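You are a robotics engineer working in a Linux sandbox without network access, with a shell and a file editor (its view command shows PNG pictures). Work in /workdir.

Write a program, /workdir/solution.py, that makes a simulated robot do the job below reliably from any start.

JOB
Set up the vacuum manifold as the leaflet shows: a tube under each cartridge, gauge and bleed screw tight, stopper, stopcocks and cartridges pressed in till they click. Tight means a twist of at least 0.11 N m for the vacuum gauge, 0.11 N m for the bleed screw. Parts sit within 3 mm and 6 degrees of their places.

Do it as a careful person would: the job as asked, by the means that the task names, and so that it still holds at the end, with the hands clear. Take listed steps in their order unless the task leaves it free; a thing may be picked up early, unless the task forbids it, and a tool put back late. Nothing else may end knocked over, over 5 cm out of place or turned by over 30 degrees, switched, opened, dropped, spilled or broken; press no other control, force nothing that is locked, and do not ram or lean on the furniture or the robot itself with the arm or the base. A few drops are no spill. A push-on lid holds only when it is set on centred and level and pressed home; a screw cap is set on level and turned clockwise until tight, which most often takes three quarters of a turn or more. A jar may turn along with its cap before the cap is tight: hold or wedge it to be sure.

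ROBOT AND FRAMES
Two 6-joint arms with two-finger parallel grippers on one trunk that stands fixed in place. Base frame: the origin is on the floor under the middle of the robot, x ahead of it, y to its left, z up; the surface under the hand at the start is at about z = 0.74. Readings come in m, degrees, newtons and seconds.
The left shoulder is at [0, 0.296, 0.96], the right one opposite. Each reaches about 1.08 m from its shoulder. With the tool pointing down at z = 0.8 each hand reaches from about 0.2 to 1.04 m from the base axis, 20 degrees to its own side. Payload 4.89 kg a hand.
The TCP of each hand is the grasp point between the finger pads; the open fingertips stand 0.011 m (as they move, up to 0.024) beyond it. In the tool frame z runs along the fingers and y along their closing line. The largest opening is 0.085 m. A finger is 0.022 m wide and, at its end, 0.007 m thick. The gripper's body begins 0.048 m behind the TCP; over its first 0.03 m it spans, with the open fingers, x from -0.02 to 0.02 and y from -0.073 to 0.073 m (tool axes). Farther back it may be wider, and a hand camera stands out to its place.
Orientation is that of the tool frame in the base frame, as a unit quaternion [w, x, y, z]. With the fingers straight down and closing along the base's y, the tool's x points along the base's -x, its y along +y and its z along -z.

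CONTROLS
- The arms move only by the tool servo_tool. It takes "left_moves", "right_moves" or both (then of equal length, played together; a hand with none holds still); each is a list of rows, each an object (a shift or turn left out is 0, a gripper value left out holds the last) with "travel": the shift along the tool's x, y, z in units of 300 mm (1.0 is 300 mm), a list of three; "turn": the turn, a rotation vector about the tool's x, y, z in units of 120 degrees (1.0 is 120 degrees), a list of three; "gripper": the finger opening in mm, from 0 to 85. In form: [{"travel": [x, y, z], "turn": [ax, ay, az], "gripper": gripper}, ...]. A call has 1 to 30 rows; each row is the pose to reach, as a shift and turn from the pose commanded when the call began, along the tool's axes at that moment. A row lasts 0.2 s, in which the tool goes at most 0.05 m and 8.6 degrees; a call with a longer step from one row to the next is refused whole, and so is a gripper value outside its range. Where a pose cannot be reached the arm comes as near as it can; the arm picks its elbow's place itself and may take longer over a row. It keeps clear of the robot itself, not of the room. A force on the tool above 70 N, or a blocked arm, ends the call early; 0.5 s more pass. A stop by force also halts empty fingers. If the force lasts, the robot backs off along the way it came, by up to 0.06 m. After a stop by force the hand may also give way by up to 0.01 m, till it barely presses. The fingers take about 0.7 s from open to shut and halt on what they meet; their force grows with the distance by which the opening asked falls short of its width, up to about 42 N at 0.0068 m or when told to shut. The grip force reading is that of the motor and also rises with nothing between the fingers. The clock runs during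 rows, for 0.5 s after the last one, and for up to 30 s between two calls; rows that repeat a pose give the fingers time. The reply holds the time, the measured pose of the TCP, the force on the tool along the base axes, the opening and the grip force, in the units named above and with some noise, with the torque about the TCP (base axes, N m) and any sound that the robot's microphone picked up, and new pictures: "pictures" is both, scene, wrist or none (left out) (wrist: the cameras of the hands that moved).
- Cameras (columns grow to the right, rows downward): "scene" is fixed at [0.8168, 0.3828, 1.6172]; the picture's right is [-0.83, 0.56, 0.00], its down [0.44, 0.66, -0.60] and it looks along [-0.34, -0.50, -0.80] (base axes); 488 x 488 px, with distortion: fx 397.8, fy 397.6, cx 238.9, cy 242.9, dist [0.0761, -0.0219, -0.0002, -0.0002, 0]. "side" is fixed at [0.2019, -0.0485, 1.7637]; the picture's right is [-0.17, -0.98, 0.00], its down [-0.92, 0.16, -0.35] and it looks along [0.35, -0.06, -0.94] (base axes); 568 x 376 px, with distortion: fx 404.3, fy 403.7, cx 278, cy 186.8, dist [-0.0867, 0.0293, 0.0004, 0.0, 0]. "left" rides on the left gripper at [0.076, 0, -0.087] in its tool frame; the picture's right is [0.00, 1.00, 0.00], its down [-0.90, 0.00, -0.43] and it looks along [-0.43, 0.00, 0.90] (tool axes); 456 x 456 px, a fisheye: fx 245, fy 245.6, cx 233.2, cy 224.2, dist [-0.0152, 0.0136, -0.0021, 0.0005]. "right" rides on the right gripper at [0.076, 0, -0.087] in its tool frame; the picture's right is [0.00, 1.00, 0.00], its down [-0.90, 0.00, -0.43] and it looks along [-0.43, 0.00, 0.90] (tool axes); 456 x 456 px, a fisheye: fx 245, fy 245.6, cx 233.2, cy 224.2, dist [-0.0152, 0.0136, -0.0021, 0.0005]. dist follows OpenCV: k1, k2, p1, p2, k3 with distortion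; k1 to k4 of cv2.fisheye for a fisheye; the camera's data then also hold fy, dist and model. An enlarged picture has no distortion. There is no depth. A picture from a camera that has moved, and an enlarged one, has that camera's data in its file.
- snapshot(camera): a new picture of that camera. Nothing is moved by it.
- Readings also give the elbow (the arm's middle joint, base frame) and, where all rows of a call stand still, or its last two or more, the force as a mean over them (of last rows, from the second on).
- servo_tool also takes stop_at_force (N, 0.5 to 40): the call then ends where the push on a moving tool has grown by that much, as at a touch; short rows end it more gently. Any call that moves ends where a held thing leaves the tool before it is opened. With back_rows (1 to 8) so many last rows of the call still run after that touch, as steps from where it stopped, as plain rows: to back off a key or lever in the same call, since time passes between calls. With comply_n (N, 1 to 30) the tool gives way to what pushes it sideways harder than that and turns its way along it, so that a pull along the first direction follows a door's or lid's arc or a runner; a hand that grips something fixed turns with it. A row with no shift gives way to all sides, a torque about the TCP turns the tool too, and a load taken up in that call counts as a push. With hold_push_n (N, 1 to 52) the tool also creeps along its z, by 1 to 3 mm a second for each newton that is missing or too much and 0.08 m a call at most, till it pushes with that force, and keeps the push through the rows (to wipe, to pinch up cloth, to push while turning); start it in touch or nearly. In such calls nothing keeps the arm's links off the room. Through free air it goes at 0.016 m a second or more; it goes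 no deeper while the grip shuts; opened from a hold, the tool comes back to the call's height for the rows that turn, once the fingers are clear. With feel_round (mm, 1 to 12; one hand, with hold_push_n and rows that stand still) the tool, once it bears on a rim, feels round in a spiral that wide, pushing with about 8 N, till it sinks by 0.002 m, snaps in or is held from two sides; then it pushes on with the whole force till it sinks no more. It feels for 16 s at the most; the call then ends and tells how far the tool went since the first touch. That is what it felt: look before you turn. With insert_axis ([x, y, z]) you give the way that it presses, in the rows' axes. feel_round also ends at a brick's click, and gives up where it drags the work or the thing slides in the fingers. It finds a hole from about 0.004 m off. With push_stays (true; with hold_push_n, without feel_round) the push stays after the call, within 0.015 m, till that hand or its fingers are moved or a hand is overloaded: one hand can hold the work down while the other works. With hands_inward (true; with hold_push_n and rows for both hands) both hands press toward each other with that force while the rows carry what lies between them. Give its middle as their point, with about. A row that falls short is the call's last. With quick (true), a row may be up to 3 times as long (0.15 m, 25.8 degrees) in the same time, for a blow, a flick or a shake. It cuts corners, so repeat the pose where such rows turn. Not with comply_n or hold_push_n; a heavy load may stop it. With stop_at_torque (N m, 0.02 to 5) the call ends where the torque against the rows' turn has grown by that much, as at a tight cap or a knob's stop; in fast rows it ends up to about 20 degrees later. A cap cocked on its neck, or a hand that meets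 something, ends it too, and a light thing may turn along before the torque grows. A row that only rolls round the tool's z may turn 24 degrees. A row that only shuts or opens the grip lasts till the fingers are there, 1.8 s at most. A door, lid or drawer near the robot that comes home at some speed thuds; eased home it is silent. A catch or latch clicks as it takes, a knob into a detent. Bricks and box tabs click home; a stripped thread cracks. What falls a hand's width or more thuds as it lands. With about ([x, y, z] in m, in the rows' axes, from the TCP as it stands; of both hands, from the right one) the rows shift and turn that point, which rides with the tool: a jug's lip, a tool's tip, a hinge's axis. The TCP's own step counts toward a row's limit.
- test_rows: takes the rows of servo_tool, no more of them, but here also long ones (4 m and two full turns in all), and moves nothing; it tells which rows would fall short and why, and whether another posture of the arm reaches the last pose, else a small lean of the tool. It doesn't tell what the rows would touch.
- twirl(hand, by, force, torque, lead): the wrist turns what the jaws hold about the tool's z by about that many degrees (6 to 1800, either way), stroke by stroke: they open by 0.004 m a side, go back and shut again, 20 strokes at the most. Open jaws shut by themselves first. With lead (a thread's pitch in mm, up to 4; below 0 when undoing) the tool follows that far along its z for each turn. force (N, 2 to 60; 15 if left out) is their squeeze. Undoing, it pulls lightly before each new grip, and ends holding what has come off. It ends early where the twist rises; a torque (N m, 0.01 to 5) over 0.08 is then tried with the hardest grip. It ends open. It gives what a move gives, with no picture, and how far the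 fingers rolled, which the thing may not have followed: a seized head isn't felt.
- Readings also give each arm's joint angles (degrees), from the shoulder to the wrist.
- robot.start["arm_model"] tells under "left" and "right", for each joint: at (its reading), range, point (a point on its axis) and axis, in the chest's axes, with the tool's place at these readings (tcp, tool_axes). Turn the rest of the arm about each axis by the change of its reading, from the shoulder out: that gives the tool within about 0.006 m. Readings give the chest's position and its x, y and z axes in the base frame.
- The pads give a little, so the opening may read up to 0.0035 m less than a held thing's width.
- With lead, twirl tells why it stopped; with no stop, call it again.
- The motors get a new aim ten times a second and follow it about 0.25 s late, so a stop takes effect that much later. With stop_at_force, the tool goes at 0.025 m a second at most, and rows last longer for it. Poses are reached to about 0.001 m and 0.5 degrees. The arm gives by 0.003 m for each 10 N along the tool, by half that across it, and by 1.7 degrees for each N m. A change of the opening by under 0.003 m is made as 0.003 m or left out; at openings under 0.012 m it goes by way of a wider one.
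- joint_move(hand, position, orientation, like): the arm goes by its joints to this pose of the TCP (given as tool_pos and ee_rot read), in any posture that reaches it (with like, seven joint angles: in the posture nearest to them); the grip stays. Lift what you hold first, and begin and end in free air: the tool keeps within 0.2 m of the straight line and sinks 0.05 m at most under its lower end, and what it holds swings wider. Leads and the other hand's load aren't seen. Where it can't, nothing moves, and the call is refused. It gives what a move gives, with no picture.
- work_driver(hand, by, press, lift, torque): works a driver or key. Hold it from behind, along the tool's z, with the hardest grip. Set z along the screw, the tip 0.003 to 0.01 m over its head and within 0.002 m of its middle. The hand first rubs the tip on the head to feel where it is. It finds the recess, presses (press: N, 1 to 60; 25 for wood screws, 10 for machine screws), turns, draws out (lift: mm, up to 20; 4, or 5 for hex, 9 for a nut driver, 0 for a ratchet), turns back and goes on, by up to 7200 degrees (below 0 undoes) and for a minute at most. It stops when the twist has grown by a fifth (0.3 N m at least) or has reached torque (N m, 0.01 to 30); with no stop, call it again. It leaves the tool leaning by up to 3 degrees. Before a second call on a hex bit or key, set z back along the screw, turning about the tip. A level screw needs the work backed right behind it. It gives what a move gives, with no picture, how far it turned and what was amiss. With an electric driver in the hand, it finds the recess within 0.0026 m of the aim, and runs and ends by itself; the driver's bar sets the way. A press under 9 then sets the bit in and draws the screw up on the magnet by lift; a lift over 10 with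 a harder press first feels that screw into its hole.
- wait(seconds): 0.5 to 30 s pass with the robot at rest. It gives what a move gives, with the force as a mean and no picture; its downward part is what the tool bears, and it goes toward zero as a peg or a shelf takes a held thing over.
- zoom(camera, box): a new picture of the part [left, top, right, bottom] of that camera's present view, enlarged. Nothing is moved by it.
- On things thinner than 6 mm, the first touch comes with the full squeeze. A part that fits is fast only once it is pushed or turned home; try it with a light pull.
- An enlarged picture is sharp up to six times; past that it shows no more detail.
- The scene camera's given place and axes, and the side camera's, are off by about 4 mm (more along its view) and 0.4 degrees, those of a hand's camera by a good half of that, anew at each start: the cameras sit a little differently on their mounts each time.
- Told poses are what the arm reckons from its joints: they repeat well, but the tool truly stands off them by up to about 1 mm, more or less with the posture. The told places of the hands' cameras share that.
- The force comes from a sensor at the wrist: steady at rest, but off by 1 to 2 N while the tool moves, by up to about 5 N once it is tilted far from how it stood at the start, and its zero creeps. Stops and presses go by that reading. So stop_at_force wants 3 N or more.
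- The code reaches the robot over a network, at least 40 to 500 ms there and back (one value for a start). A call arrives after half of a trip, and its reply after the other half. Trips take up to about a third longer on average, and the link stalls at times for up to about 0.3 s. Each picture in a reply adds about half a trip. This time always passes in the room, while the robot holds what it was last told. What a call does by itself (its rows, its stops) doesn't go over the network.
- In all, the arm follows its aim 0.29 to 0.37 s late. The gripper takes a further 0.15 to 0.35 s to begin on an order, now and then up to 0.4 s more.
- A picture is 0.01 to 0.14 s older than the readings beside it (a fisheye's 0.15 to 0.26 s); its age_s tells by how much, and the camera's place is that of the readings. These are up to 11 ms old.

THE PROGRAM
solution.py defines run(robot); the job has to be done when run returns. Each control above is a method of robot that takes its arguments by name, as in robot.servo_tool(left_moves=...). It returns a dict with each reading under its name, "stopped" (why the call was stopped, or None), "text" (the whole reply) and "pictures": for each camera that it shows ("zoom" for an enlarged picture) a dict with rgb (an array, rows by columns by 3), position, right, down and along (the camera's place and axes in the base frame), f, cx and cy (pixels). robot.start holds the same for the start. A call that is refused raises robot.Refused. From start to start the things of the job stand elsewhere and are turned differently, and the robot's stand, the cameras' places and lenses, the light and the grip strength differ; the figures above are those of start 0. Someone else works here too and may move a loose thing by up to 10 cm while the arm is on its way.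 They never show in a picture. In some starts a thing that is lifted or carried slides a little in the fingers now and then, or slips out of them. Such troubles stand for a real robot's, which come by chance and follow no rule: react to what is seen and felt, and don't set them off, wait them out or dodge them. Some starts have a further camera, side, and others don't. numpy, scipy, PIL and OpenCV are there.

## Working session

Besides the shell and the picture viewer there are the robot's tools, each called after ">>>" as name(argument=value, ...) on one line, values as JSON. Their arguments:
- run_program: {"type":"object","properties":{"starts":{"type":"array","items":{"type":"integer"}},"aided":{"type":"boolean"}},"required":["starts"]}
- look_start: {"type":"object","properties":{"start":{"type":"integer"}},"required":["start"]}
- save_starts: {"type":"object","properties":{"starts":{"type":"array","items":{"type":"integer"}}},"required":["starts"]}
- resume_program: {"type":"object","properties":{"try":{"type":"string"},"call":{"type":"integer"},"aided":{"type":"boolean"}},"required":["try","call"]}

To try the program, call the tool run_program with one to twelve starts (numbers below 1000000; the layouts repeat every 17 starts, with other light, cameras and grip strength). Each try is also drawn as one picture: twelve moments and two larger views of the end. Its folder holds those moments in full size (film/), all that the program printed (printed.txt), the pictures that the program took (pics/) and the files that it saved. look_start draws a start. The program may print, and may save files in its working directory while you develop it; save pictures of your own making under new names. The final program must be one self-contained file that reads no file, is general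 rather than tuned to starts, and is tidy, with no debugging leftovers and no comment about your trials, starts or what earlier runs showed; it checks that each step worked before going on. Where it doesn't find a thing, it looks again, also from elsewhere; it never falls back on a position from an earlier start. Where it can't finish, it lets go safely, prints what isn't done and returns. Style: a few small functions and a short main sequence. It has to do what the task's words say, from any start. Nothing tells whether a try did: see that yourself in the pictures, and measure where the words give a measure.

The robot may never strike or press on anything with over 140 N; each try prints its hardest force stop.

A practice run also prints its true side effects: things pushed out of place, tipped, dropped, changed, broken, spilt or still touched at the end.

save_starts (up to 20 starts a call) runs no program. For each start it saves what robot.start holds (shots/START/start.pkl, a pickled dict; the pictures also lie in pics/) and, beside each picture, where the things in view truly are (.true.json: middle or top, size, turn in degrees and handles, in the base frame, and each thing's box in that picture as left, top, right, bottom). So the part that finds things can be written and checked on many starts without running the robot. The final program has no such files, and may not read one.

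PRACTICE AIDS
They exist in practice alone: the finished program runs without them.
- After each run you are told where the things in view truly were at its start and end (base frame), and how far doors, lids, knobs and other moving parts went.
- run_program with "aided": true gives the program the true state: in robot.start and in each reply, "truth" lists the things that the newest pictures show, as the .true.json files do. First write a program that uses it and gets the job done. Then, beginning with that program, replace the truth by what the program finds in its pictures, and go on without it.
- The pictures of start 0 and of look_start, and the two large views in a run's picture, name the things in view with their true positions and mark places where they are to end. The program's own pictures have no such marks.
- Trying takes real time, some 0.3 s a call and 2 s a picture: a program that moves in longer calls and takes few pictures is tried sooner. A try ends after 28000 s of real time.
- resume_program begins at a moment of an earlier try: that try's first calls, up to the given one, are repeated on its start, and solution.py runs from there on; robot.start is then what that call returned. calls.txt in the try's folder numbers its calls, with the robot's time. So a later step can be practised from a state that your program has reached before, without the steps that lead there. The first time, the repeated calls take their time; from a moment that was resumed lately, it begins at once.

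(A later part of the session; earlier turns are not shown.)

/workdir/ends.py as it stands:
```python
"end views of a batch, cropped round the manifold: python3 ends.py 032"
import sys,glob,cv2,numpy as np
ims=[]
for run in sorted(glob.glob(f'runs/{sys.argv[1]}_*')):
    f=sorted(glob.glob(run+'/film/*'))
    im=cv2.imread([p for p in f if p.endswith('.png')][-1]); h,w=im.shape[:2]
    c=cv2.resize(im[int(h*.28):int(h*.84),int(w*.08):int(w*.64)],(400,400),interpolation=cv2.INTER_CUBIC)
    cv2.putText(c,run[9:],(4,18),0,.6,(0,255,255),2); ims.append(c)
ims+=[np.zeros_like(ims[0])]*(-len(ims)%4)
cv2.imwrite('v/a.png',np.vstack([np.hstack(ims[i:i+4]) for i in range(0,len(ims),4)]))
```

>>> run_program(starts=[131])

```text
start 131: the program ran to its end; ended at 1910 s after 653 calls; force stops 0; side effects: none; picture: runs/048_start131/film.png
truly, at the start (base frame, m): manifold tank middle [0.705, -0.055, 0.788], turned -88.0 degrees; collection rack middle [0.83, -0.03, 0.778], turned -90.0 degrees; manifold lid middle [0.595, -0.025, 0.755], turned -89.0 degrees; collection tube middle [0.694, 0.231, 0.781], turned -91.0 degrees; collection tube middle [0.731, 0.23, 0.781], turned -91.0 degrees; collection tube middle [0.769, 0.229, 0.781], turned -91.0 degrees; collection tube middle [0.807, 0.229, 0.781], turned -91.0 degrees; collection tube middle [0.845, 0.228, 0.781], turned -91.0 degrees; red stopcock middle [0.802, -0.473, 0.745], turned 104.0 degrees; red cartridge middle [0.776, -0.411, 0.749], turned -146.0 degrees; yellow stopcock middle [0.572, -0.288, 0.745], turned 7.0 degrees; yellow cartridge middle [0.52, -0.243, 0.749], turned -97.0 degrees; green stopcock middle [0.498, -0.363, 0.745], turned 58.0 degrees; green cartridge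 middle [0.957, -0.061, 0.749], turned -171.0 degrees; blue stopcock middle [0.499, 0.008, 0.745], turned 48.0 degrees; blue cartridge middle [0.814, -0.19, 0.749], turned 103.0 degrees
truly, at the end (base frame, m): manifold tank middle [0.706, -0.055, 0.788], turned -88.0 degrees; collection rack middle [0.706, -0.046, 0.787], turned -88.0 degrees; manifold lid middle [0.706, -0.044, 0.846], turned -88.0 degrees; collection tube middle [0.705, 0.024, 0.791], turned 2.0 degrees; collection tube middle [0.706, -0.004, 0.791], turned -88.0 degrees; collection tube middle [0.706, -0.032, 0.791], turned -116.0 degrees; collection tube middle [0.707, -0.06, 0.791], turned -88.0 degrees; collection tube middle [0.708, -0.088, 0.791], turned -89.0 degrees; red stopcock middle [0.7, 0.026, 0.87], turned -88.0 degrees; red cartridge middle [0.704, 0.026, 0.915], turned -29.0 degrees; yellow stopcock middle [0.701, -0.002, 0.87], turned -87.0 degrees; yellow cartridge middle [0.705, -0.002, 0.915], turned -104.0 degrees; green stopcock middle [0.702, -0.03, 0.87], turned -87.0 degrees; green cartridge middle [0.706, -0.03, 0.915], turned 169.0 degrees; blue stopcock middle [0.703, -0.058, 0.87], turned -88.0 degrees; blue cartridge middle [0.706, -0.058, 0.915], turned 106.0 degrees
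gauge: the gauge is not where it was
gauge: the gauge is not where it was
Not done: nothing
```

>>> run_program(starts=[142,143,144,145,146,147,148,149,150,151,152,156])

```text
start 142: the program ran to its end; ended at 1731 s after 670 calls; force stops 0; side effects: none; picture: runs/049_start142/film.png
truly, at the start (base frame, m): manifold tank middle [0.665, -0.05, 0.788], turned -90.0 degrees; collection rack middle [0.78, -0.03, 0.778], turned -90.0 degrees; manifold lid middle [0.463, 0.008, 0.755], turned 96.0 degrees; collection tube middle [0.673, 0.168, 0.781], turned -94.0 degrees; collection tube middle [0.711, 0.165, 0.781], turned -94.0 degrees; collection tube middle [0.749, 0.162, 0.781], turned -94.0 degrees; collection tube middle [0.787, 0.159, 0.781], turned -94.0 degrees; collection tube middle [0.825, 0.156, 0.781], turned -94.0 degrees; red stopcock middle [0.912, 0.017, 0.745], turned -110.0 degrees; red cartridge middle [0.551, -0.369, 0.749], turned -28.0 degrees; yellow stopcock middle [0.652, -0.464, 0.745], turned 178.0 degrees; yellow cartridge middle [0.765, -0.39, 0.749], turned -96.0 degrees; green stopcock middle [0.795, -0.343, 0.745], turned 170.0 degrees; green cartridge middle [0.565, 0.018, 0.749], turned 121.0 degrees; blue stopcock middle [0.71, -0.442, 0.745], turned 45.0 degrees; blue cartridge middle [0.762, -0.191, 0.749], turned 31.0 degrees
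truly, at the end (base frame, m): manifold tank middle [0.665, -0.05, 0.788], turned -90.0 degrees; collection rack middle [0.666, -0.041, 0.787], turned -90.0 degrees; manifold lid middle [0.666, -0.039, 0.846], turned -90.0 degrees; collection tube middle [0.666, -0.083, 0.791], turned -90.0 degrees; collection tube middle [0.666, -0.055, 0.791], turned -90.0 degrees; collection tube middle [0.666, -0.027, 0.791], turned -116.0 degrees; collection tube middle [0.667, 0.001, 0.791], turned -90.0 degrees; collection tube middle [0.666, 0.029, 0.791], turned 0.0 degrees; red stopcock middle [0.662, 0.03, 0.87], turned -88.0 degrees; red cartridge middle [0.666, 0.031, 0.915], turned -5.0 degrees; yellow stopcock middle [0.662, 0.003, 0.87], turned -91.0 degrees; yellow cartridge middle [0.666, 0.003, 0.915], turned -162.0 degrees; green stopcock middle [0.662, -0.025, 0.87], turned -90.0 degrees; green cartridge middle [0.666, -0.025, 0.915], turned 164.0 degrees; blue stopcock middle [0.662, -0.053, 0.87], turned -90.0 degrees; blue cartridge middle [0.666, -0.053, 0.915], turned 164.0 degrees
purple stopcock: the purple stopcock is not where it was
Not done: nothing

start 143: the program ran to its end; ended at 1756 s after 687 calls; force stops 0; side effects: none; picture: runs/049_start143/film.png
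truly, at the start (base frame, m): manifold tank middle [0.713, -0.031, 0.788], turned -88.0 degrees; collection rack middle [0.83, -0.03, 0.778], turned -90.0 degrees; manifold lid middle [0.558, -0.034, 0.755], turned -82.0 degrees; collection tube middle [0.612, 0.203, 0.781], turned -75.0 degrees; collection tube middle [0.649, 0.213, 0.781], turned -75.0 degrees; collection tube middle [0.686, 0.223, 0.781], turned -75.0 degrees; collection tube middle [0.722, 0.233, 0.781], turned -75.0 degrees; collection tube middle [0.759, 0.242, 0.781], turned -75.0 degrees; red stopcock middle [0.632, -0.223, 0.745], turned 129.0 degrees; red cartridge middle [0.627, -0.446, 0.749], turned 174.0 degrees; yellow stopcock middle [0.598, -0.23, 0.745], turned -83.0 degrees; yellow cartridge middle [0.769, -0.417, 0.749], turned -3.0 degrees; green stopcock middle [0.948, -0.047, 0.745], turned 20.0 degrees; green cartridge middle [0.701, -0.39, 0.749], turned 172.0 degrees; blue stopcock middle [0.828, -0.45, 0.745], turned 155.0 degrees; blue cartridge middle [0.535, -0.256, 0.749], turned -59.0 degrees
truly, at the end (base frame, m): manifold tank middle [0.713, -0.031, 0.788], turned -88.0 degrees; collection rack middle [0.714, -0.022, 0.787], turned -88.0 degrees; manifold lid middle [0.713, -0.021, 0.846], turned -88.0 degrees; collection tube middle [0.712, 0.048, 0.791], turned 17.0 degrees; collection tube middle [0.713, 0.02, 0.791], turned -88.0 degrees; collection tube middle [0.714, -0.008, 0.791], turned -88.0 degrees; collection tube middle [0.715, -0.036, 0.791], turned -88.0 degrees; collection tube middle [0.715, -0.064, 0.791], turned -71.0 degrees; red stopcock middle [0.708, 0.049, 0.87], turned -88.0 degrees; red cartridge middle [0.711, 0.049, 0.915],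 turned -176.0 degrees; yellow stopcock middle [0.708, 0.021, 0.87], turned -91.0 degrees; yellow cartridge middle [0.712, 0.021, 0.915], turned 17.0 degrees; green stopcock middle [0.709, -0.007, 0.87], turned -89.0 degrees; green cartridge middle [0.713, -0.007, 0.915], turned -92.0 degrees; blue stopcock middle [0.71, -0.035, 0.87], turned -89.0 degrees; blue cartridge middle [0.714, -0.035, 0.915], turned -103.0 degrees
red stopcock: the red stopcock slipped from the fingers
purple stopcock: the purple stopcock slipped from the fingers
Not done: nothing

start 144: the program ran to its end; ended at 1678 s after 626 calls; force stops 0; side effects: none; picture: runs/049_start144/film.png
truly, at the start (base frame, m): manifold tank middle [0.715, -0.05, 0.788], turned -90.0 degrees; collection rack middle [0.822, -0.013, 0.778], turned -90.0 degrees; manifold lid middle [0.49, 0.026, 0.755], turned -16.0 degrees; collection tube middle [0.659, 0.182, 0.781], turned -85.0 degrees; collection tube middle [0.697, 0.185, 0.781], turned -85.0 degrees; collection tube middle [0.734, 0.188, 0.781], turned -85.0 degrees; collection tube middle [0.772, 0.191, 0.781], turned -85.0 degrees; collection tube middle [0.81, 0.195, 0.781], turned -85.0 degrees; red stopcock middle [0.924, 0.008, 0.745], turned 176.0 degrees; red cartridge middle [0.697, -0.457, 0.749], turned 129.0 degrees; yellow stopcock middle [0.438, -0.313, 0.745], turned 146.0 degrees; yellow cartridge middle [0.846, -0.346, 0.749], turned -89.0 degrees; green stopcock middle [0.609, -0.431, 0.745], turned 34.0 degrees; green cartridge middle [0.942, -0.103, 0.749], turned -20.0 degrees; blue stopcock middle [0.613, -0.297, 0.745], turned -124.0 degrees; blue cartridge middle [0.552, -0.305, 0.749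], turned -59.0 degrees
truly, at the end (base frame, m): manifold tank middle [0.715, -0.05, 0.788], turned -90.0 degrees; collection rack middle [0.716, -0.039, 0.787], turned -90.0 degrees; manifold lid middle [0.716, -0.04, 0.846], turned -90.0 degrees; collection tube middle [0.716, 0.031, 0.791], turned 0.0 degrees; collection tube middle [0.717, 0.003, 0.791], turned -90.0 degrees; collection tube middle [0.716, -0.026, 0.791], turned -90.0 degrees; collection tube middle [0.716, -0.053, 0.791], turned -90.0 degrees; collection tube middle [0.716, -0.081, 0.791], turned -90.0 degrees; red stopcock middle [0.712, 0.03, 0.87], turned -89.0 degrees; red cartridge middle [0.716, 0.03, 0.915], turned -117.0 degrees; yellow stopcock middle [0.712, 0.002, 0.87], turned -90.0 degrees; yellow cartridge middle [0.716, 0.002, 0.915], turned -94.0 degrees; green stopcock middle [0.712, -0.026, 0.87], turned -90.0 degrees; green cartridge middle [0.716, -0.026, 0.915], turned 60.0 degrees; blue stopcock middle [0.712, -0.054, 0.87], turned -87.0 degrees; blue cartridge middle [0.716, -0.054, 0.915], turned -106.0 degrees
Not done: nothing

start 145: the program ran to its end; ended at 1873 s after 706 calls; force stops 0; side effects: none; picture: runs/049_start145/film.png
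truly, at the start (base frame, m): manifold tank middle [0.609, -0.047, 0.788], turned -91.0 degrees; collection rack middle [0.721, 0.026, 0.778], turned -88.0 degrees; manifold lid middle [0.406, -0.026, 0.755], turned -61.0 degrees; collection tube middle [0.478, 0.252, 0.781], turned -110.0 degrees; collection tube middle [0.514, 0.24, 0.781], turned -110.0 degrees; collection tube middle [0.55, 0.227, 0.781], turned -110.0 degrees; collection tube middle [0.585, 0.214, 0.781], turned -110.0 degrees; collection tube middle [0.621, 0.201, 0.781], turned -110.0 degrees; red stopcock middle [0.678, -0.489, 0.745], turned 115.0 degrees; red cartridge middle [0.674, -0.405, 0.754], turned -73.0 degrees; yellow stopcock middle [0.463, -0.27, 0.745], turned 137.0 degrees; yellow cartridge middle [0.394, -0.301, 0.749], turned -59.0 degrees; green stopcock middle [0.818, 0.045, 0.745], turned -159.0 degrees; green cartridge middle [0.496, -0.339, 0.749], turned -107.0 degrees; blue stopcock middle [0.586, -0.443, 0.745], turned 169.0 degrees; blue cartridge middle [0.751, -0.352, 0.749], turned -98.0 degrees
truly, at the end (base frame, m): manifold tank middle [0.609, -0.047, 0.788], turned -91.0 degrees; collection rack middle [0.61, -0.037, 0.787], turned -91.0 degrees; manifold lid middle [0.61, -0.037, 0.846], turned -91.0 degrees; collection tube middle [0.61, -0.079, 0.791], turned -108.0 degrees; collection tube middle [0.61, -0.051, 0.791], turned -118.0 degrees; collection tube middle [0.611, -0.023, 0.791], turned -118.0 degrees; collection tube middle [0.611, 0.005, 0.791], turned -120.0 degrees; collection tube middle [0.612, 0.033, 0.791], turned -17.0 degrees; red stopcock middle [0.608, 0.033, 0.87], turned -92.0 degrees; red cartridge middle [0.611, 0.033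, 0.915], turned 175.0 degrees; yellow stopcock middle [0.607, 0.005, 0.87], turned -90.0 degrees; yellow cartridge middle [0.611, 0.005, 0.915], turned -105.0 degrees; green stopcock middle [0.606, -0.023, 0.87], turned -91.0 degrees; green cartridge middle [0.61, -0.023, 0.915], turned 106.0 degrees; blue stopcock middle [0.606, -0.051, 0.87], turned -92.0 degrees; blue cartridge middle [0.609, -0.051, 0.915], turned 173.0 degrees
gauge: the gauge does not sit right
gauge: the gauge does not sit right
green stopcock: the green stopcock is not where it was
red cartridge: the red cartridge has swung in the fingers
red cartridge: the red cartridge caught on its way in
red cartridge: the red cartridge caught on its way in
red cartridge: the red cartridge caught on its way in
Not done: nothing

start 146: the program ran to its end; ended at 1798 s after 679 calls; force stops 0; side effects: none; picture: runs/049_start146/film.png
truly, at the start (base frame, m): manifold tank middle [0.715, -0.05, 0.788], turned -90.0 degrees; collection rack middle [0.83, -0.03, 0.778], turned -90.0 degrees; manifold lid middle [0.486, -0.12, 0.755], turned 3.0 degrees; collection tube middle [0.537, 0.165, 0.781], turned -89.0 degrees; collection tube middle [0.575, 0.165, 0.781], turned -89.0 degrees; collection tube middle [0.613, 0.166, 0.781], turned -89.0 degrees; collection tube middle [0.651, 0.166, 0.781], turned -89.0 degrees; collection tube middle [0.689, 0.167, 0.781], turned -89.0 degrees; red stopcock middle [0.825, -0.201, 0.745], turned 65.0 degrees; red cartridge middle [0.733, -0.404, 0.749], turned 2.0 degrees; yellow stopcock middle [0.507, -0.233, 0.745], turned 44.0 degrees; yellow cartridge middle [0.549, -0.29, 0.749], turned -12.0 degrees; green stopcock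 middle [0.857, -0.338, 0.745], turned 101.0 degrees; green cartridge middle [0.501, -0.365, 0.749], turned 109.0 degrees; blue stopcock middle [0.889, -0.096, 0.745], turned 92.0 degrees; blue cartridge middle [0.826, -0.416, 0.749], turned 177.0 degrees
truly, at the end (base frame, m): manifold tank middle [0.715, -0.05, 0.788], turned -90.0 degrees; collection rack middle [0.714, -0.041, 0.787], turned -90.0 degrees; manifold lid middle [0.715, -0.041, 0.846], turned 90.0 degrees; collection tube middle [0.714, 0.029, 0.791], turned -22.0 degrees; collection tube middle [0.714, 0.001, 0.791], turned -90.0 degrees; collection tube middle [0.714, -0.027, 0.791], turned -90.0 degrees; collection tube middle [0.714, -0.055, 0.791], turned -117.0 degrees; collection tube middle [0.714, -0.083, 0.791], turned -115.0 degrees; red stopcock middle [0.718, -0.111, 0.87], turned 91.0 degrees; red cartridge middle [0.715, -0.111, 0.915], turned -179.0 degrees; yellow stopcock middle [0.718, -0.083, 0.87], turned 90.0 degrees; yellow cartridge middle [0.715, -0.083, 0.915], turned 104.0 degrees; green stopcock middle [0.718, -0.055, 0.87], turned 92.0 degrees; green cartridge middle [0.715, -0.055, 0.915], turned -1.0 degrees; blue stopcock middle [0.718, -0.027, 0.87], turned 90.0 degrees; blue cartridge middle [0.715, -0.027, 0.915], turned 35.0 degrees
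gauge: the lid is not where it was
stopper: the stopper slipped from the fingers
red stopcock: the red stopcock slipped from the fingers
green stopcock: the green stopcock has swung in the fingers
green stopcock: the green stopcock has its fin to another side
Not done: nothing

start 147: the program ran to its end; ended at 1814 s after 602 calls; force stops 0; side effects: none; picture: runs/049_start147/film.png
truly, at the start (base frame, m): manifold tank middle [0.671, -0.093, 0.788], turned -91.0 degrees; collection rack middle [0.813, -0.054, 0.778], turned -90.0 degrees; manifold lid middle [0.544, -0.07, 0.755], turned -90.0 degrees; collection tube middle [0.607, 0.16, 0.781], turned -72.0 degrees; collection tube middle [0.643, 0.171, 0.781], turned -72.0 degrees; collection tube middle [0.679, 0.183, 0.781], turned -72.0 degrees; collection tube middle [0.715, 0.194, 0.781], turned -72.0 degrees; collection tube middle [0.751, 0.206, 0.781], turned -72.0 degrees; red stopcock middle [0.79, -0.49, 0.745], turned -13.0 degrees; red cartridge middle [0.589, -0.497, 0.749], turned 137.0 degrees; yellow stopcock middle [0.754, -0.449, 0.745], turned -42.0 degrees; yellow cartridge middle [0.502, -0.273, 0.749], turned 79.0 degrees; green stopcock middle [0.547, -0.357, 0.745], turned 28.0 degrees; green cartridge middle [0.725, -0.506, 0.749], turned 133.0 degrees; blue stopcock middle [0.797, -0.419, 0.745], turned -165.0 degrees; blue cartridge middle [0.398, -0.295, 0.749], turned -57.0 degrees
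truly, at the end (base frame, m): manifold tank middle [0.671, -0.093, 0.788], turned -91.0 degrees; collection rack middle [0.672, -0.084, 0.787], turned -91.0 degrees; manifold lid middle [0.672, -0.083, 0.846], turned -91.0 degrees; collection tube middle [0.671, -0.127, 0.791], turned -76.0 degrees; collection tube middle [0.672, -0.098, 0.791], turned -62.0 degrees; collection tube middle [0.673, -0.071, 0.791], turned -62.0 degrees; collection tube middle [0.674, -0.043, 0.791], turned -63.0 degrees; collection tube middle [0.674, -0.015, 0.791], turned 14.0 degrees; red stopcock middle [0.67, -0.013, 0.87], turned -91.0 degrees; red cartridge middle [0.674, -0.013, 0.915], turned 179.0 degrees; yellow stopcock middle [0.67, -0.041, 0.87], turned -91.0 degrees; yellow cartridge middle [0.673, -0.041, 0.915], turned -90.0 degrees; green stopcock middle [0.669, -0.069, 0.87], turned -90.0 degrees; green cartridge middle [0.672, -0.069, 0.915], turned 165.0 degrees; blue stopcock middle [0.668, -0.097, 0.87], turned -91.0 degrees; blue cartridge middle [0.672, -0.097, 0.915], turned -107.0 degrees
yellow stopcock: the fingers did not close on the yellow stopcock
Not done: nothing

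start 148: the program ran to its end; ended at 4573 s after 2012 calls; force stops 0; side effects: spe cartridge purple on the floor; picture: runs/049_start148/film.png
truly, at the start (base frame, m): manifold tank middle [0.705, -0.055, 0.788], turned -88.0 degrees; collection rack middle [0.83, -0.03, 0.778], turned -90.0 degrees; manifold lid middle [0.595, -0.025, 0.755], turned -89.0 degrees; collection tube middle [0.694, 0.231, 0.781], turned -91.0 degrees; collection tube middle [0.731, 0.23, 0.781], turned -91.0 degrees; collection tube middle [0.769, 0.229, 0.781], turned -91.0 degrees; collection tube middle [0.807, 0.229, 0.781], turned -91.0 degrees; collection tube middle [0.845, 0.228, 0.781], turned -91.0 degrees; red stopcock middle [0.802, -0.473, 0.745], turned 104.0 degrees; red cartridge middle [0.776, -0.411, 0.749], turned -146.0 degrees; yellow stopcock middle [0.572, -0.288, 0.745], turned 7.0 degrees; yellow cartridge middle [0.52, -0.243, 0.749], turned -97.0 degrees; green stopcock middle [0.498, -0.363, 0.745], turned 58.0 degrees; green cartridge middle [0.957, -0.061, 0.749], turned -171.0 degrees; blue stopcock middle [0.499, 0.008, 0.745], turned 48.0 degrees; blue cartridge middle [0.814, -0.19, 0.749], turned 103.0 degrees
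truly, at the end (base frame, m): manifold tank middle [0.706, -0.055, 0.788], turned -88.0 degrees; collection rack middle [0.706, -0.046, 0.787], turned -88.0 degrees; manifold lid middle [0.706, -0.045, 0.846], turned -88.0 degrees; collection tube middle [0.705, 0.025, 0.791], turned 2.0 degrees; collection tube middle [0.705, -0.004, 0.791], turned -117.0 degrees; collection tube middle [0.706, -0.032, 0.791], turned -60.0 degrees; collection tube middle [0.707, -0.06, 0.791], turned -59.0 degrees; collection tube middle [0.708, -0.088, 0.791], turned -157.0 degrees; red stopcock middle [0.7, 0.024, 0.87], turned -88.0 degrees; red cartridge middle [0.704, 0.025, 0.915], turned 178.0 degrees; yellow stopcock middle [0.701, -0.003, 0.87], turned -88.0 degrees; yellow cartridge middle [0.705, -0.003, 0.915], turned -104.0 degrees; green stopcock middle [0.702, -0.031, 0.87], turned -89.0 degrees; green cartridge middle [0.706, -0.031, 0.915], turned 163.0 degrees; blue stopcock middle [0.703, -0.06, 0.87], turned -87.0 degrees; blue cartridge middle [0.706, -0.059, 0.915], turned -179.0 degrees
tube 5: the tube 5 slipped from the fingers
lid: the lid slipped from the fingers
stopper: the fingers did not close on the stopper
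red stopcock: the red stopcock slipped from the fingers
purple cartridge: the purple cartridge is not where it was
purple cartridge: the purple cartridge was not found
purple cartridge: the purple cartridge was not found
purple cartridge: the purple cartridge was not found
purple cartridge: the purple cartridge was not found
purple cartridge: the purple cartridge was not found
purple cartridge: the purple cartridge was not found
purple cartridge: the purple cartridge was not found
purple cartridge: the purple cartridge was not found
purple cartridge: the purple cartridge was not found
purple cartridge: the purple cartridge was not found
purple cartridge: the purple cartridge was not found
purple cartridge: the purple cartridge was not found
purple cartridge: the purple cartridge was not found
purple cartridge: the purple cartridge was not found
purple cartridge: the purple cartridge was not found
purple cartridge: the purple cartridge was not found
purple cartridge: the purple cartridge was not found
purple cartridge: the purple cartridge was not found
purple cartridge: the purple cartridge was not found
Stopped: the purple cartridge could not be put in
Not done: purple cartridge

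start 149: the program ran to its end; ended at 1540 s after 625 calls; force stops 0; side effects: none; picture: runs/049_start149/film.png
truly, at the start (base frame, m): manifold tank middle [0.715, -0.05, 0.788], turned -90.0 degrees; collection rack middle [0.852, 0.006, 0.778], turned -92.0 degrees; manifold lid middle [0.486, 0.098, 0.755], turned 69.0 degrees; collection tube middle [0.692, 0.194, 0.781], turned -87.0 degrees; collection tube middle [0.73, 0.196, 0.781], turned -87.0 degrees; collection tube middle [0.768, 0.198, 0.781], turned -87.0 degrees; collection tube middle [0.806, 0.2, 0.781], turned -87.0 degrees; collection tube middle [0.844, 0.202, 0.781], turned -87.0 degrees; red stopcock middle [0.521, -0.227, 0.745], turned 148.0 degrees; red cartridge middle [0.831, -0.438, 0.749], turned 101.0 degrees; yellow stopcock middle [0.614, -0.101, 0.745], turned 52.0 degrees; yellow cartridge middle [0.818, -0.18, 0.749], turned 123.0 degrees; green stopcock middle [0.733, -0.427, 0.745], turned 157.0 degrees; green cartridge middle [0.611, -0.195, 0.749], turned 0.0 degrees; blue stopcock middle [0.577, -0.312, 0.745], turned -3.0 degrees; blue cartridge middle [0.509, -0.134, 0.749], turned -121.0 degrees
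truly, at the end (base frame, m): manifold tank middle [0.715, -0.05, 0.788], turned -90.0 degrees; collection rack middle [0.716, -0.041, 0.787], turned -90.0 degrees; manifold lid middle [0.715, -0.04, 0.846], turned -90.0 degrees; collection tube middle [0.716, 0.029, 0.791], turned -1.0 degrees; collection tube middle [0.716, 0.001, 0.791], turned -120.0 degrees; collection tube middle [0.716, -0.027, 0.791], turned -135.0 degrees; collection tube middle [0.716, -0.055, 0.791], turned -61.0 degrees; collection tube middle [0.716, -0.083, 0.791], turned -91.0 degrees; red stopcock middle [0.711, 0.03, 0.87], turned -88.0 degrees; red cartridge middle [0.715, 0.03, 0.915], turned 164.0 degrees; yellow stopcock middle [0.711, 0.002, 0.87], turned -89.0 degrees; yellow cartridge middle [0.715, 0.002, 0.915], turned -31.0 degrees; green stopcock middle [0.711, -0.026, 0.87], turned -89.0 degrees; green cartridge middle [0.715, -0.026, 0.915], turned -106.0 degrees; blue stopcock middle [0.711, -0.054, 0.87], turned -88.0 degrees; blue cartridge middle [0.715, -0.054, 0.915], turned -106.0 degrees
bleed screw: the bleed screw is not where it was
Not done: nothing

start 150: the program ran to its end; ended at 3994 s after 1678 calls; force stops 0; side effects: spe cartridge yellow on the floor; picture: runs/049_start150/film.png
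truly, at the start (base frame, m): manifold tank middle [0.726, -0.031, 0.788], turned -89.0 degrees; collection rack middle [0.827, 0.004, 0.778], turned -89.0 degrees; manifold lid middle [0.521, 0.037, 0.755], turned -66.0 degrees; collection tube middle [0.686, 0.247, 0.781], turned -103.0 degrees; collection tube middle [0.723, 0.238, 0.781], turned -103.0 degrees; collection tube middle [0.76, 0.229, 0.781], turned -103.0 degrees; collection tube middle [0.797, 0.22, 0.781], turned -103.0 degrees; collection tube middle [0.834, 0.212, 0.781], turned -103.0 degrees; red stopcock middle [0.494, -0.298, 0.745], turned 30.0 degrees; red cartridge middle [0.624, -0.174, 0.749], turned -121.0 degrees; yellow stopcock middle [0.668, -0.229, 0.745], turned -90.0 degrees; yellow cartridge middle [0.915, -0.012, 0.749], turned 107.0 degrees; green stopcock middle [0.691, -0.43, 0.745], turned 88.0 degrees; green cartridge middle [0.932, -0.116, 0.749], turned -102.0 degrees; blue stopcock middle [0.593, -0.177, 0.745], turned -9.0 degrees; blue cartridge middle [0.54, -0.374, 0.749], turned 81.0 degrees
truly, at the end (base frame, m): manifold tank middle [0.726, -0.031, 0.788], turned -89.0 degrees; collection rack middle [0.726, -0.022, 0.787], turned -89.0 degrees; manifold lid middle [0.726, -0.02, 0.846], turned -89.0 degrees; collection tube middle [0.727, -0.063, 0.791], turned -107.0 degrees; collection tube middle [0.726, -0.036, 0.791], turned -89.0 degrees; collection tube middle [0.726, -0.008, 0.791], turned -46.0 degrees; collection tube middle [0.725, 0.02, 0.791], turned -89.0 degrees; collection tube middle [0.724, 0.048, 0.791], turned -15.0 degrees; red stopcock middle [0.721, 0.049, 0.87], turned -88.0 degrees; red cartridge middle [0.725, 0.049, 0.915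], turned 166.0 degrees; yellow stopcock middle [0.722, 0.021, 0.87], turned -88.0 degrees; yellow cartridge middle [0.098, -0.332, 0.009], turned 123.0 degrees; green stopcock middle [0.723, -0.006, 0.87], turned -89.0 degrees; green cartridge middle [0.932, -0.116, 0.749], turned -102.0 degrees; blue stopcock middle [0.723, -0.035, 0.87], turned -87.0 degrees; blue cartridge middle [0.54, -0.374, 0.749], turned 81.0 degrees
purple stopcock: the purple stopcock slipped from the fingers
yellow cartridge: the yellow cartridge slipped from the fingers
yellow cartridge: no grasp reaches the yellow cartridge
yellow cartridge: the yellow cartridge was not found
yellow cartridge: the yellow cartridge was not found
yellow cartridge: the yellow cartridge was not found
yellow cartridge: the yellow cartridge was not found
yellow cartridge: the yellow cartridge was not found
yellow cartridge: the yellow cartridge was not found
yellow cartridge: the yellow cartridge was not found
yellow cartridge: the yellow cartridge was not found
yellow cartridge: the yellow cartridge was not found
yellow cartridge: the yellow cartridge was not found
yellow cartridge: the yellow cartridge was not found
yellow cartridge: the yellow cartridge was not found
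yellow cartridge: the yellow cartridge was not found
yellow cartridge: the yellow cartridge was not found
yellow cartridge: the yellow cartridge was not found
yellow cartridge: the yellow cartridge was not found
yellow cartridge: the yellow cartridge was not found
yellow cartridge: the yellow cartridge was not found
Stopped: the yellow cartridge could not be put in
Not done: yellow cartridge, green cartridge, blue cartridge, purple cartridge

start 151: the program ran to its end; ended at 2172 s after 771 calls; force stops 0; side effects: none; picture: runs/049_start151/film.png
truly, at the start (base frame, m): manifold tank middle [0.818, -0.022, 0.788], turned -88.0 degrees; collection rack middle [0.926, -0.037, 0.778], turned -89.0 degrees; manifold lid middle [0.647, 0.144, 0.755], turned 104.0 degrees; collection tube middle [0.796, 0.222, 0.781], turned -97.0 degrees; collection tube middle [0.833, 0.217, 0.781], turned -97.0 degrees; collection tube middle [0.871, 0.213, 0.781], turned -97.0 degrees; collection tube middle [0.909, 0.208, 0.781], turned -97.0 degrees; collection tube middle [0.947, 0.204, 0.781], turned -97.0 degrees; red stopcock middle [0.704, -0.245, 0.745], turned 99.0 degrees; red cartridge middle [0.595, -0.255, 0.749], turned -158.0 degrees; yellow stopcock middle [0.665, -0.098, 0.745], turned 177.0 degrees; yellow cartridge middle [0.946, -0.295, 0.749], turned -94.0 degrees; green stopcock middle [0.996, 0.064, 0.745], turned 124.0 degrees; green cartridge middle [0.892, -0.394, 0.749], turned 177.0 degrees; blue stopcock middle [0.723, -0.15, 0.745], turned -71.0 degrees; blue cartridge middle [0.6, -0.104, 0.749], turned -25.0 degrees
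truly, at the end (base frame, m): manifold tank middle [0.819, -0.023, 0.788], turned -88.0 degrees; collection rack middle [0.819, -0.014, 0.787], turned -88.0 degrees; manifold lid middle [0.818, -0.013, 0.846], turned -88.0 degrees; collection tube middle [0.821, -0.056, 0.791], turned 1.0 degrees; collection tube middle [0.82, -0.028, 0.791], turned -88.0 degrees; collection tube middle [0.819, 0.001, 0.791], turned -118.0 degrees; collection tube middle [0.818, 0.028, 0.791], turned -89.0 degrees; collection tube middle [0.817, 0.057, 0.791], turned 23.0 degrees; red stopcock middle [0.812, 0.057, 0.87], turned -86.0 degrees; red cartridge middle [0.816, 0.057, 0.915], turned -88.0 degrees; yellow stopcock middle [0.813, 0.029, 0.87], turned -88.0 degrees; yellow cartridge middle [0.817, 0.029, 0.915], turned -115.0 degrees; green stopcock middle [0.814, 0.001, 0.87], turned -87.0 degrees; green cartridge middle [0.817, 0.001, 0.915], turned -107.0 degrees; blue stopcock middle [0.815, -0.027, 0.87], turned -87.0 degrees; blue cartridge middle [0.818, -0.027, 0.915], turned -27.0 degrees
rack: the rack slipped from the fingers
gauge: the gauge slipped from the fingers
yellow stopcock: the yellow stopcock slipped from the fingers
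green stopcock: the green stopcock slipped from the fingers
purple stopcock: the purple stopcock slipped from the fingers
Not done: nothing

start 152: the program ran to its end; ended at 1532 s after 620 calls; force stops 0; side effects: none; picture: runs/049_start152/film.png
truly, at the start (base frame, m): manifold tank middle [0.615, -0.05, 0.788], turned -90.0 degrees; collection rack middle [0.726, -0.018, 0.778], turned -87.0 degrees; manifold lid middle [0.411, -0.061, 0.755], turned 74.0 degrees; collection tube middle [0.589, 0.2, 0.781], turned -100.0 degrees; collection tube middle [0.626, 0.193, 0.781], turned -100.0 degrees; collection tube middle [0.664, 0.187, 0.781], turned -100.0 degrees; collection tube middle [0.701, 0.181, 0.781], turned -100.0 degrees; collection tube middle [0.739, 0.174, 0.781], turned -100.0 degrees; red stopcock middle [0.743, -0.201, 0.745], turned 163.0 degrees; red cartridge middle [0.609, -0.444, 0.749], turned 53.0 degrees; yellow stopcock middle [0.695, -0.196, 0.745], turned -149.0 degrees; yellow cartridge middle [0.446, -0.421, 0.749], turned -98.0 degrees; green stopcock middle [0.712, -0.257, 0.762], turned -90.0 degrees; green cartridge middle [0.462, -0.319, 0.749], turned -153.0 degrees; blue stopcock middle [0.523, -0.146, 0.745], turned 93.0 degrees; blue cartridge middle [0.755, -0.248, 0.749], turned 80.0 degrees
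truly, at the end (base frame, m): manifold tank middle [0.615, -0.05, 0.788], turned -90.0 degrees; collection rack middle [0.615, -0.041, 0.787], turned -90.0 degrees; manifold lid middle [0.615, -0.04, 0.846], turned -90.0 degrees; collection tube middle [0.616, -0.082, 0.791], turned -108.0 degrees; collection tube middle [0.616, -0.055, 0.791], turned -90.0 degrees; collection tube middle [0.616, -0.027, 0.791], turned -90.0 degrees; collection tube middle [0.615, 0.001, 0.791], turned -90.0 degrees; collection tube middle [0.615, 0.029, 0.791], turned -15.0 degrees; red stopcock middle [0.612, 0.03, 0.87], turned -89.0 degrees; red cartridge middle [0.615, 0.03, 0.915], turned 166.0 degrees; yellow stopcock middle [0.612, 0.002, 0.87], turned -90.0 degrees; yellow cartridge middle [0.615, 0.002, 0.915], turned -106.0 degrees; green stopcock middle [0.612, -0.026, 0.87], turned -89.0 degrees; green cartridge middle [0.615, -0.026, 0.915], turned -105.0 degrees; blue stopcock middle [0.612, -0.054, 0.87], turned -89.0 degrees; blue cartridge middle [0.615, -0.054, 0.915], turned -14.0 degrees
purple stopcock: the purple stopcock does not sit right
purple stopcock: the purple stopcock does not sit right
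Not done: nothing

start 156: the program ran to its end; ended at 1676 s after 590 calls; force stops 0; side effects: none; picture: runs/049_start156/film.png
truly, at the start (base frame, m): manifold tank middle [0.709, -0.042, 0.788], turned -88.0 degrees; collection rack middle [0.816, -0.02, 0.778], turned -88.0 degrees; manifold lid middle [0.593, -0.04, 0.755], turned -90.0 degrees; collection tube middle [0.655, 0.208, 0.781], turned -98.0 degrees; collection tube middle [0.692, 0.203, 0.781], turned -98.0 degrees; collection tube middle [0.73, 0.197, 0.781], turned -98.0 degrees; collection tube middle [0.768, 0.192, 0.781], turned -98.0 degrees; collection tube middle [0.805, 0.186, 0.781], turned -98.0 degrees; red stopcock middle [0.889, -0.085, 0.745], turned -26.0 degrees; red cartridge middle [0.564, -0.268, 0.749], turned -111.0 degrees; yellow stopcock middle [0.789, -0.418, 0.745], turned -42.0 degrees; yellow cartridge middle [0.81, -0.208, 0.749], turned 148.0 degrees; green stopcock middle [0.468, -0.253, 0.745], turned 108.0 degrees; green cartridge middle [0.858, -0.349, 0.749], turned 21.0 degrees; blue stopcock middle [0.856, -0.283, 0.745], turned -29.0 degrees; blue cartridge middle [0.517, -0.059, 0.749], turned -131.0 degrees
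truly, at the end (base frame, m): manifold tank middle [0.709, -0.042, 0.788], turned -88.0 degrees; collection rack middle [0.71, -0.033, 0.787], turned -88.0 degrees; manifold lid middle [0.71, -0.032, 0.846], turned -88.0 degrees; collection tube middle [0.712, -0.076, 0.791], turned -107.0 degrees; collection tube middle [0.71, -0.048, 0.791], turned -89.0 degrees; collection tube middle [0.71, -0.02, 0.791], turned -89.0 degrees; collection tube middle [0.709, 0.009, 0.791], turned -89.0 degrees; collection tube middle [0.708, 0.036, 0.791], turned -14.0 degrees; red stopcock middle [0.704, 0.038, 0.87], turned -87.0 degrees; red cartridge middle [0.707, 0.038, 0.915], turned -102.0 degrees; yellow stopcock middle [0.705, 0.01, 0.87], turned -89.0 degrees; yellow cartridge middle [0.708, 0.01, 0.915], turned -178.0 degrees; green stopcock middle [0.706, -0.018, 0.87], turned -89.0 degrees; green cartridge middle [0.709, -0.018, 0.915], turned -151.0 degrees; blue stopcock middle [0.706, -0.046, 0.87], turned -89.0 degrees; blue cartridge middle [0.71, -0.046, 0.915], turned -104.0 degrees
Not done: nothing
```

```bash
cd /workdir; cmp solution.py v/final5.py && echo same; python3 ends.py 049
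```

```text
same
```

View /workdir/v/a.png

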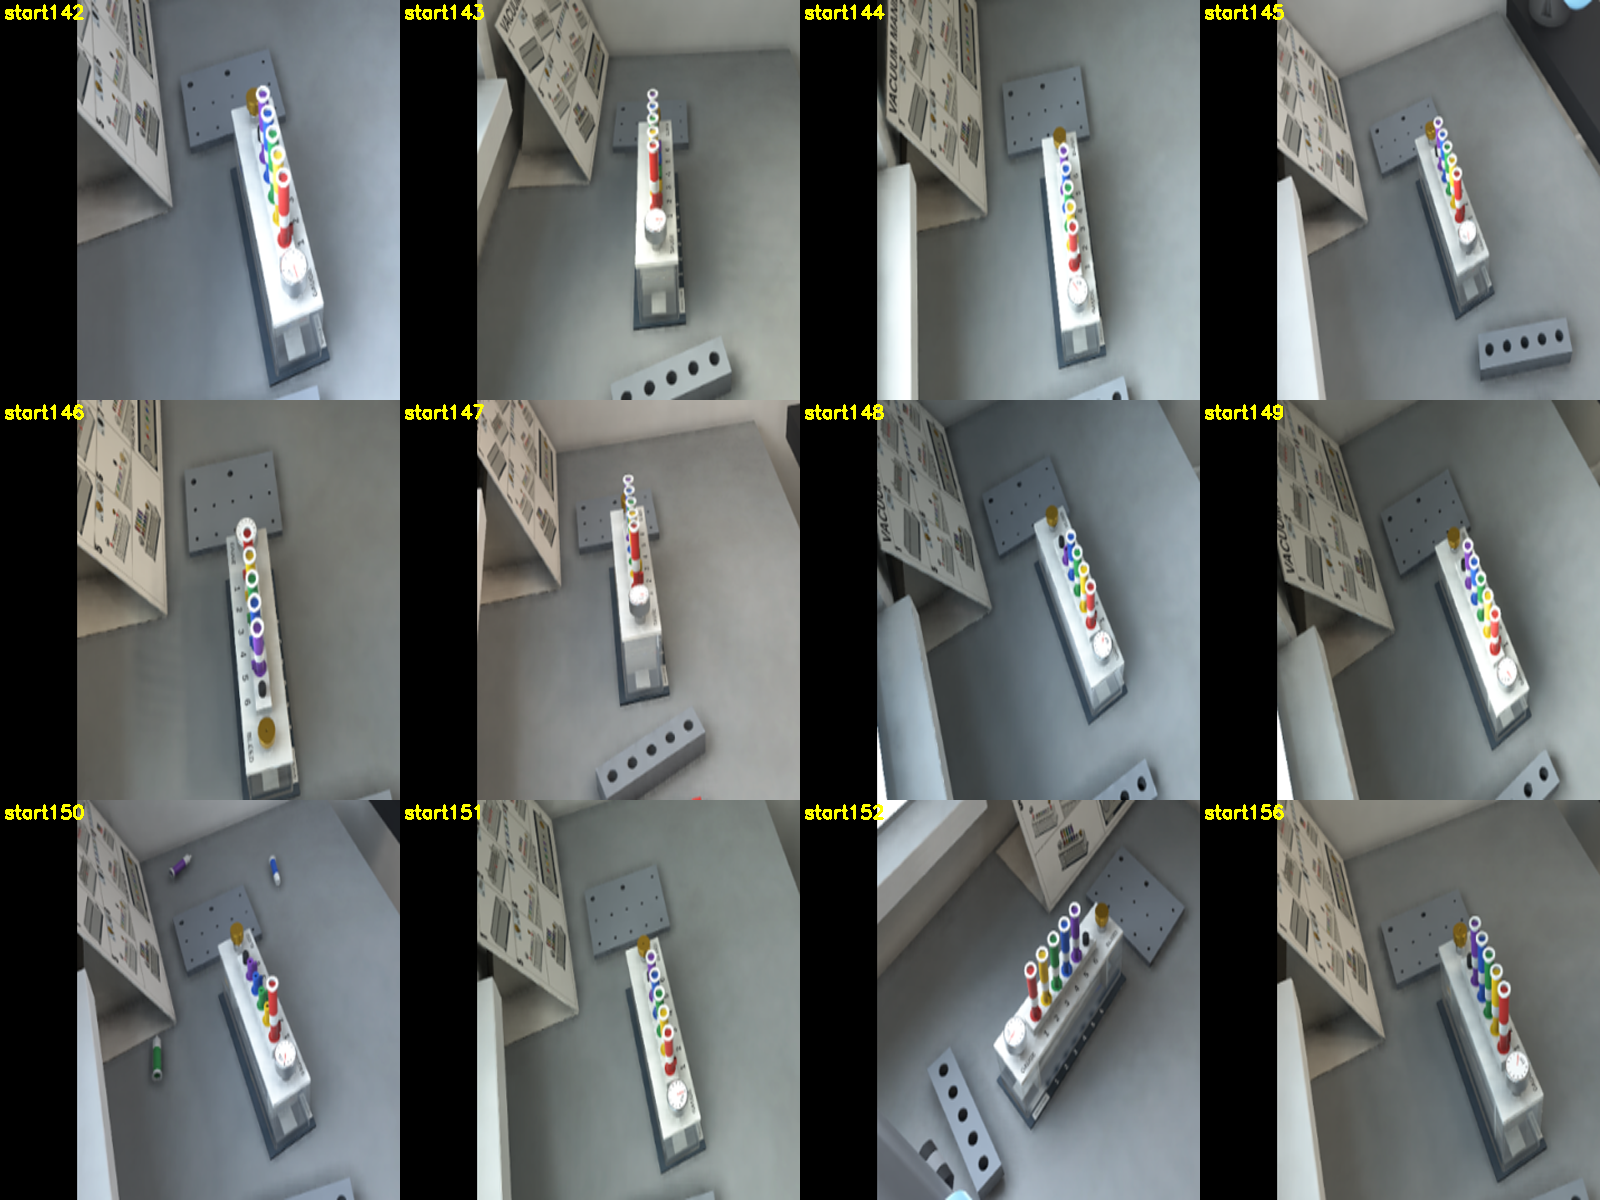

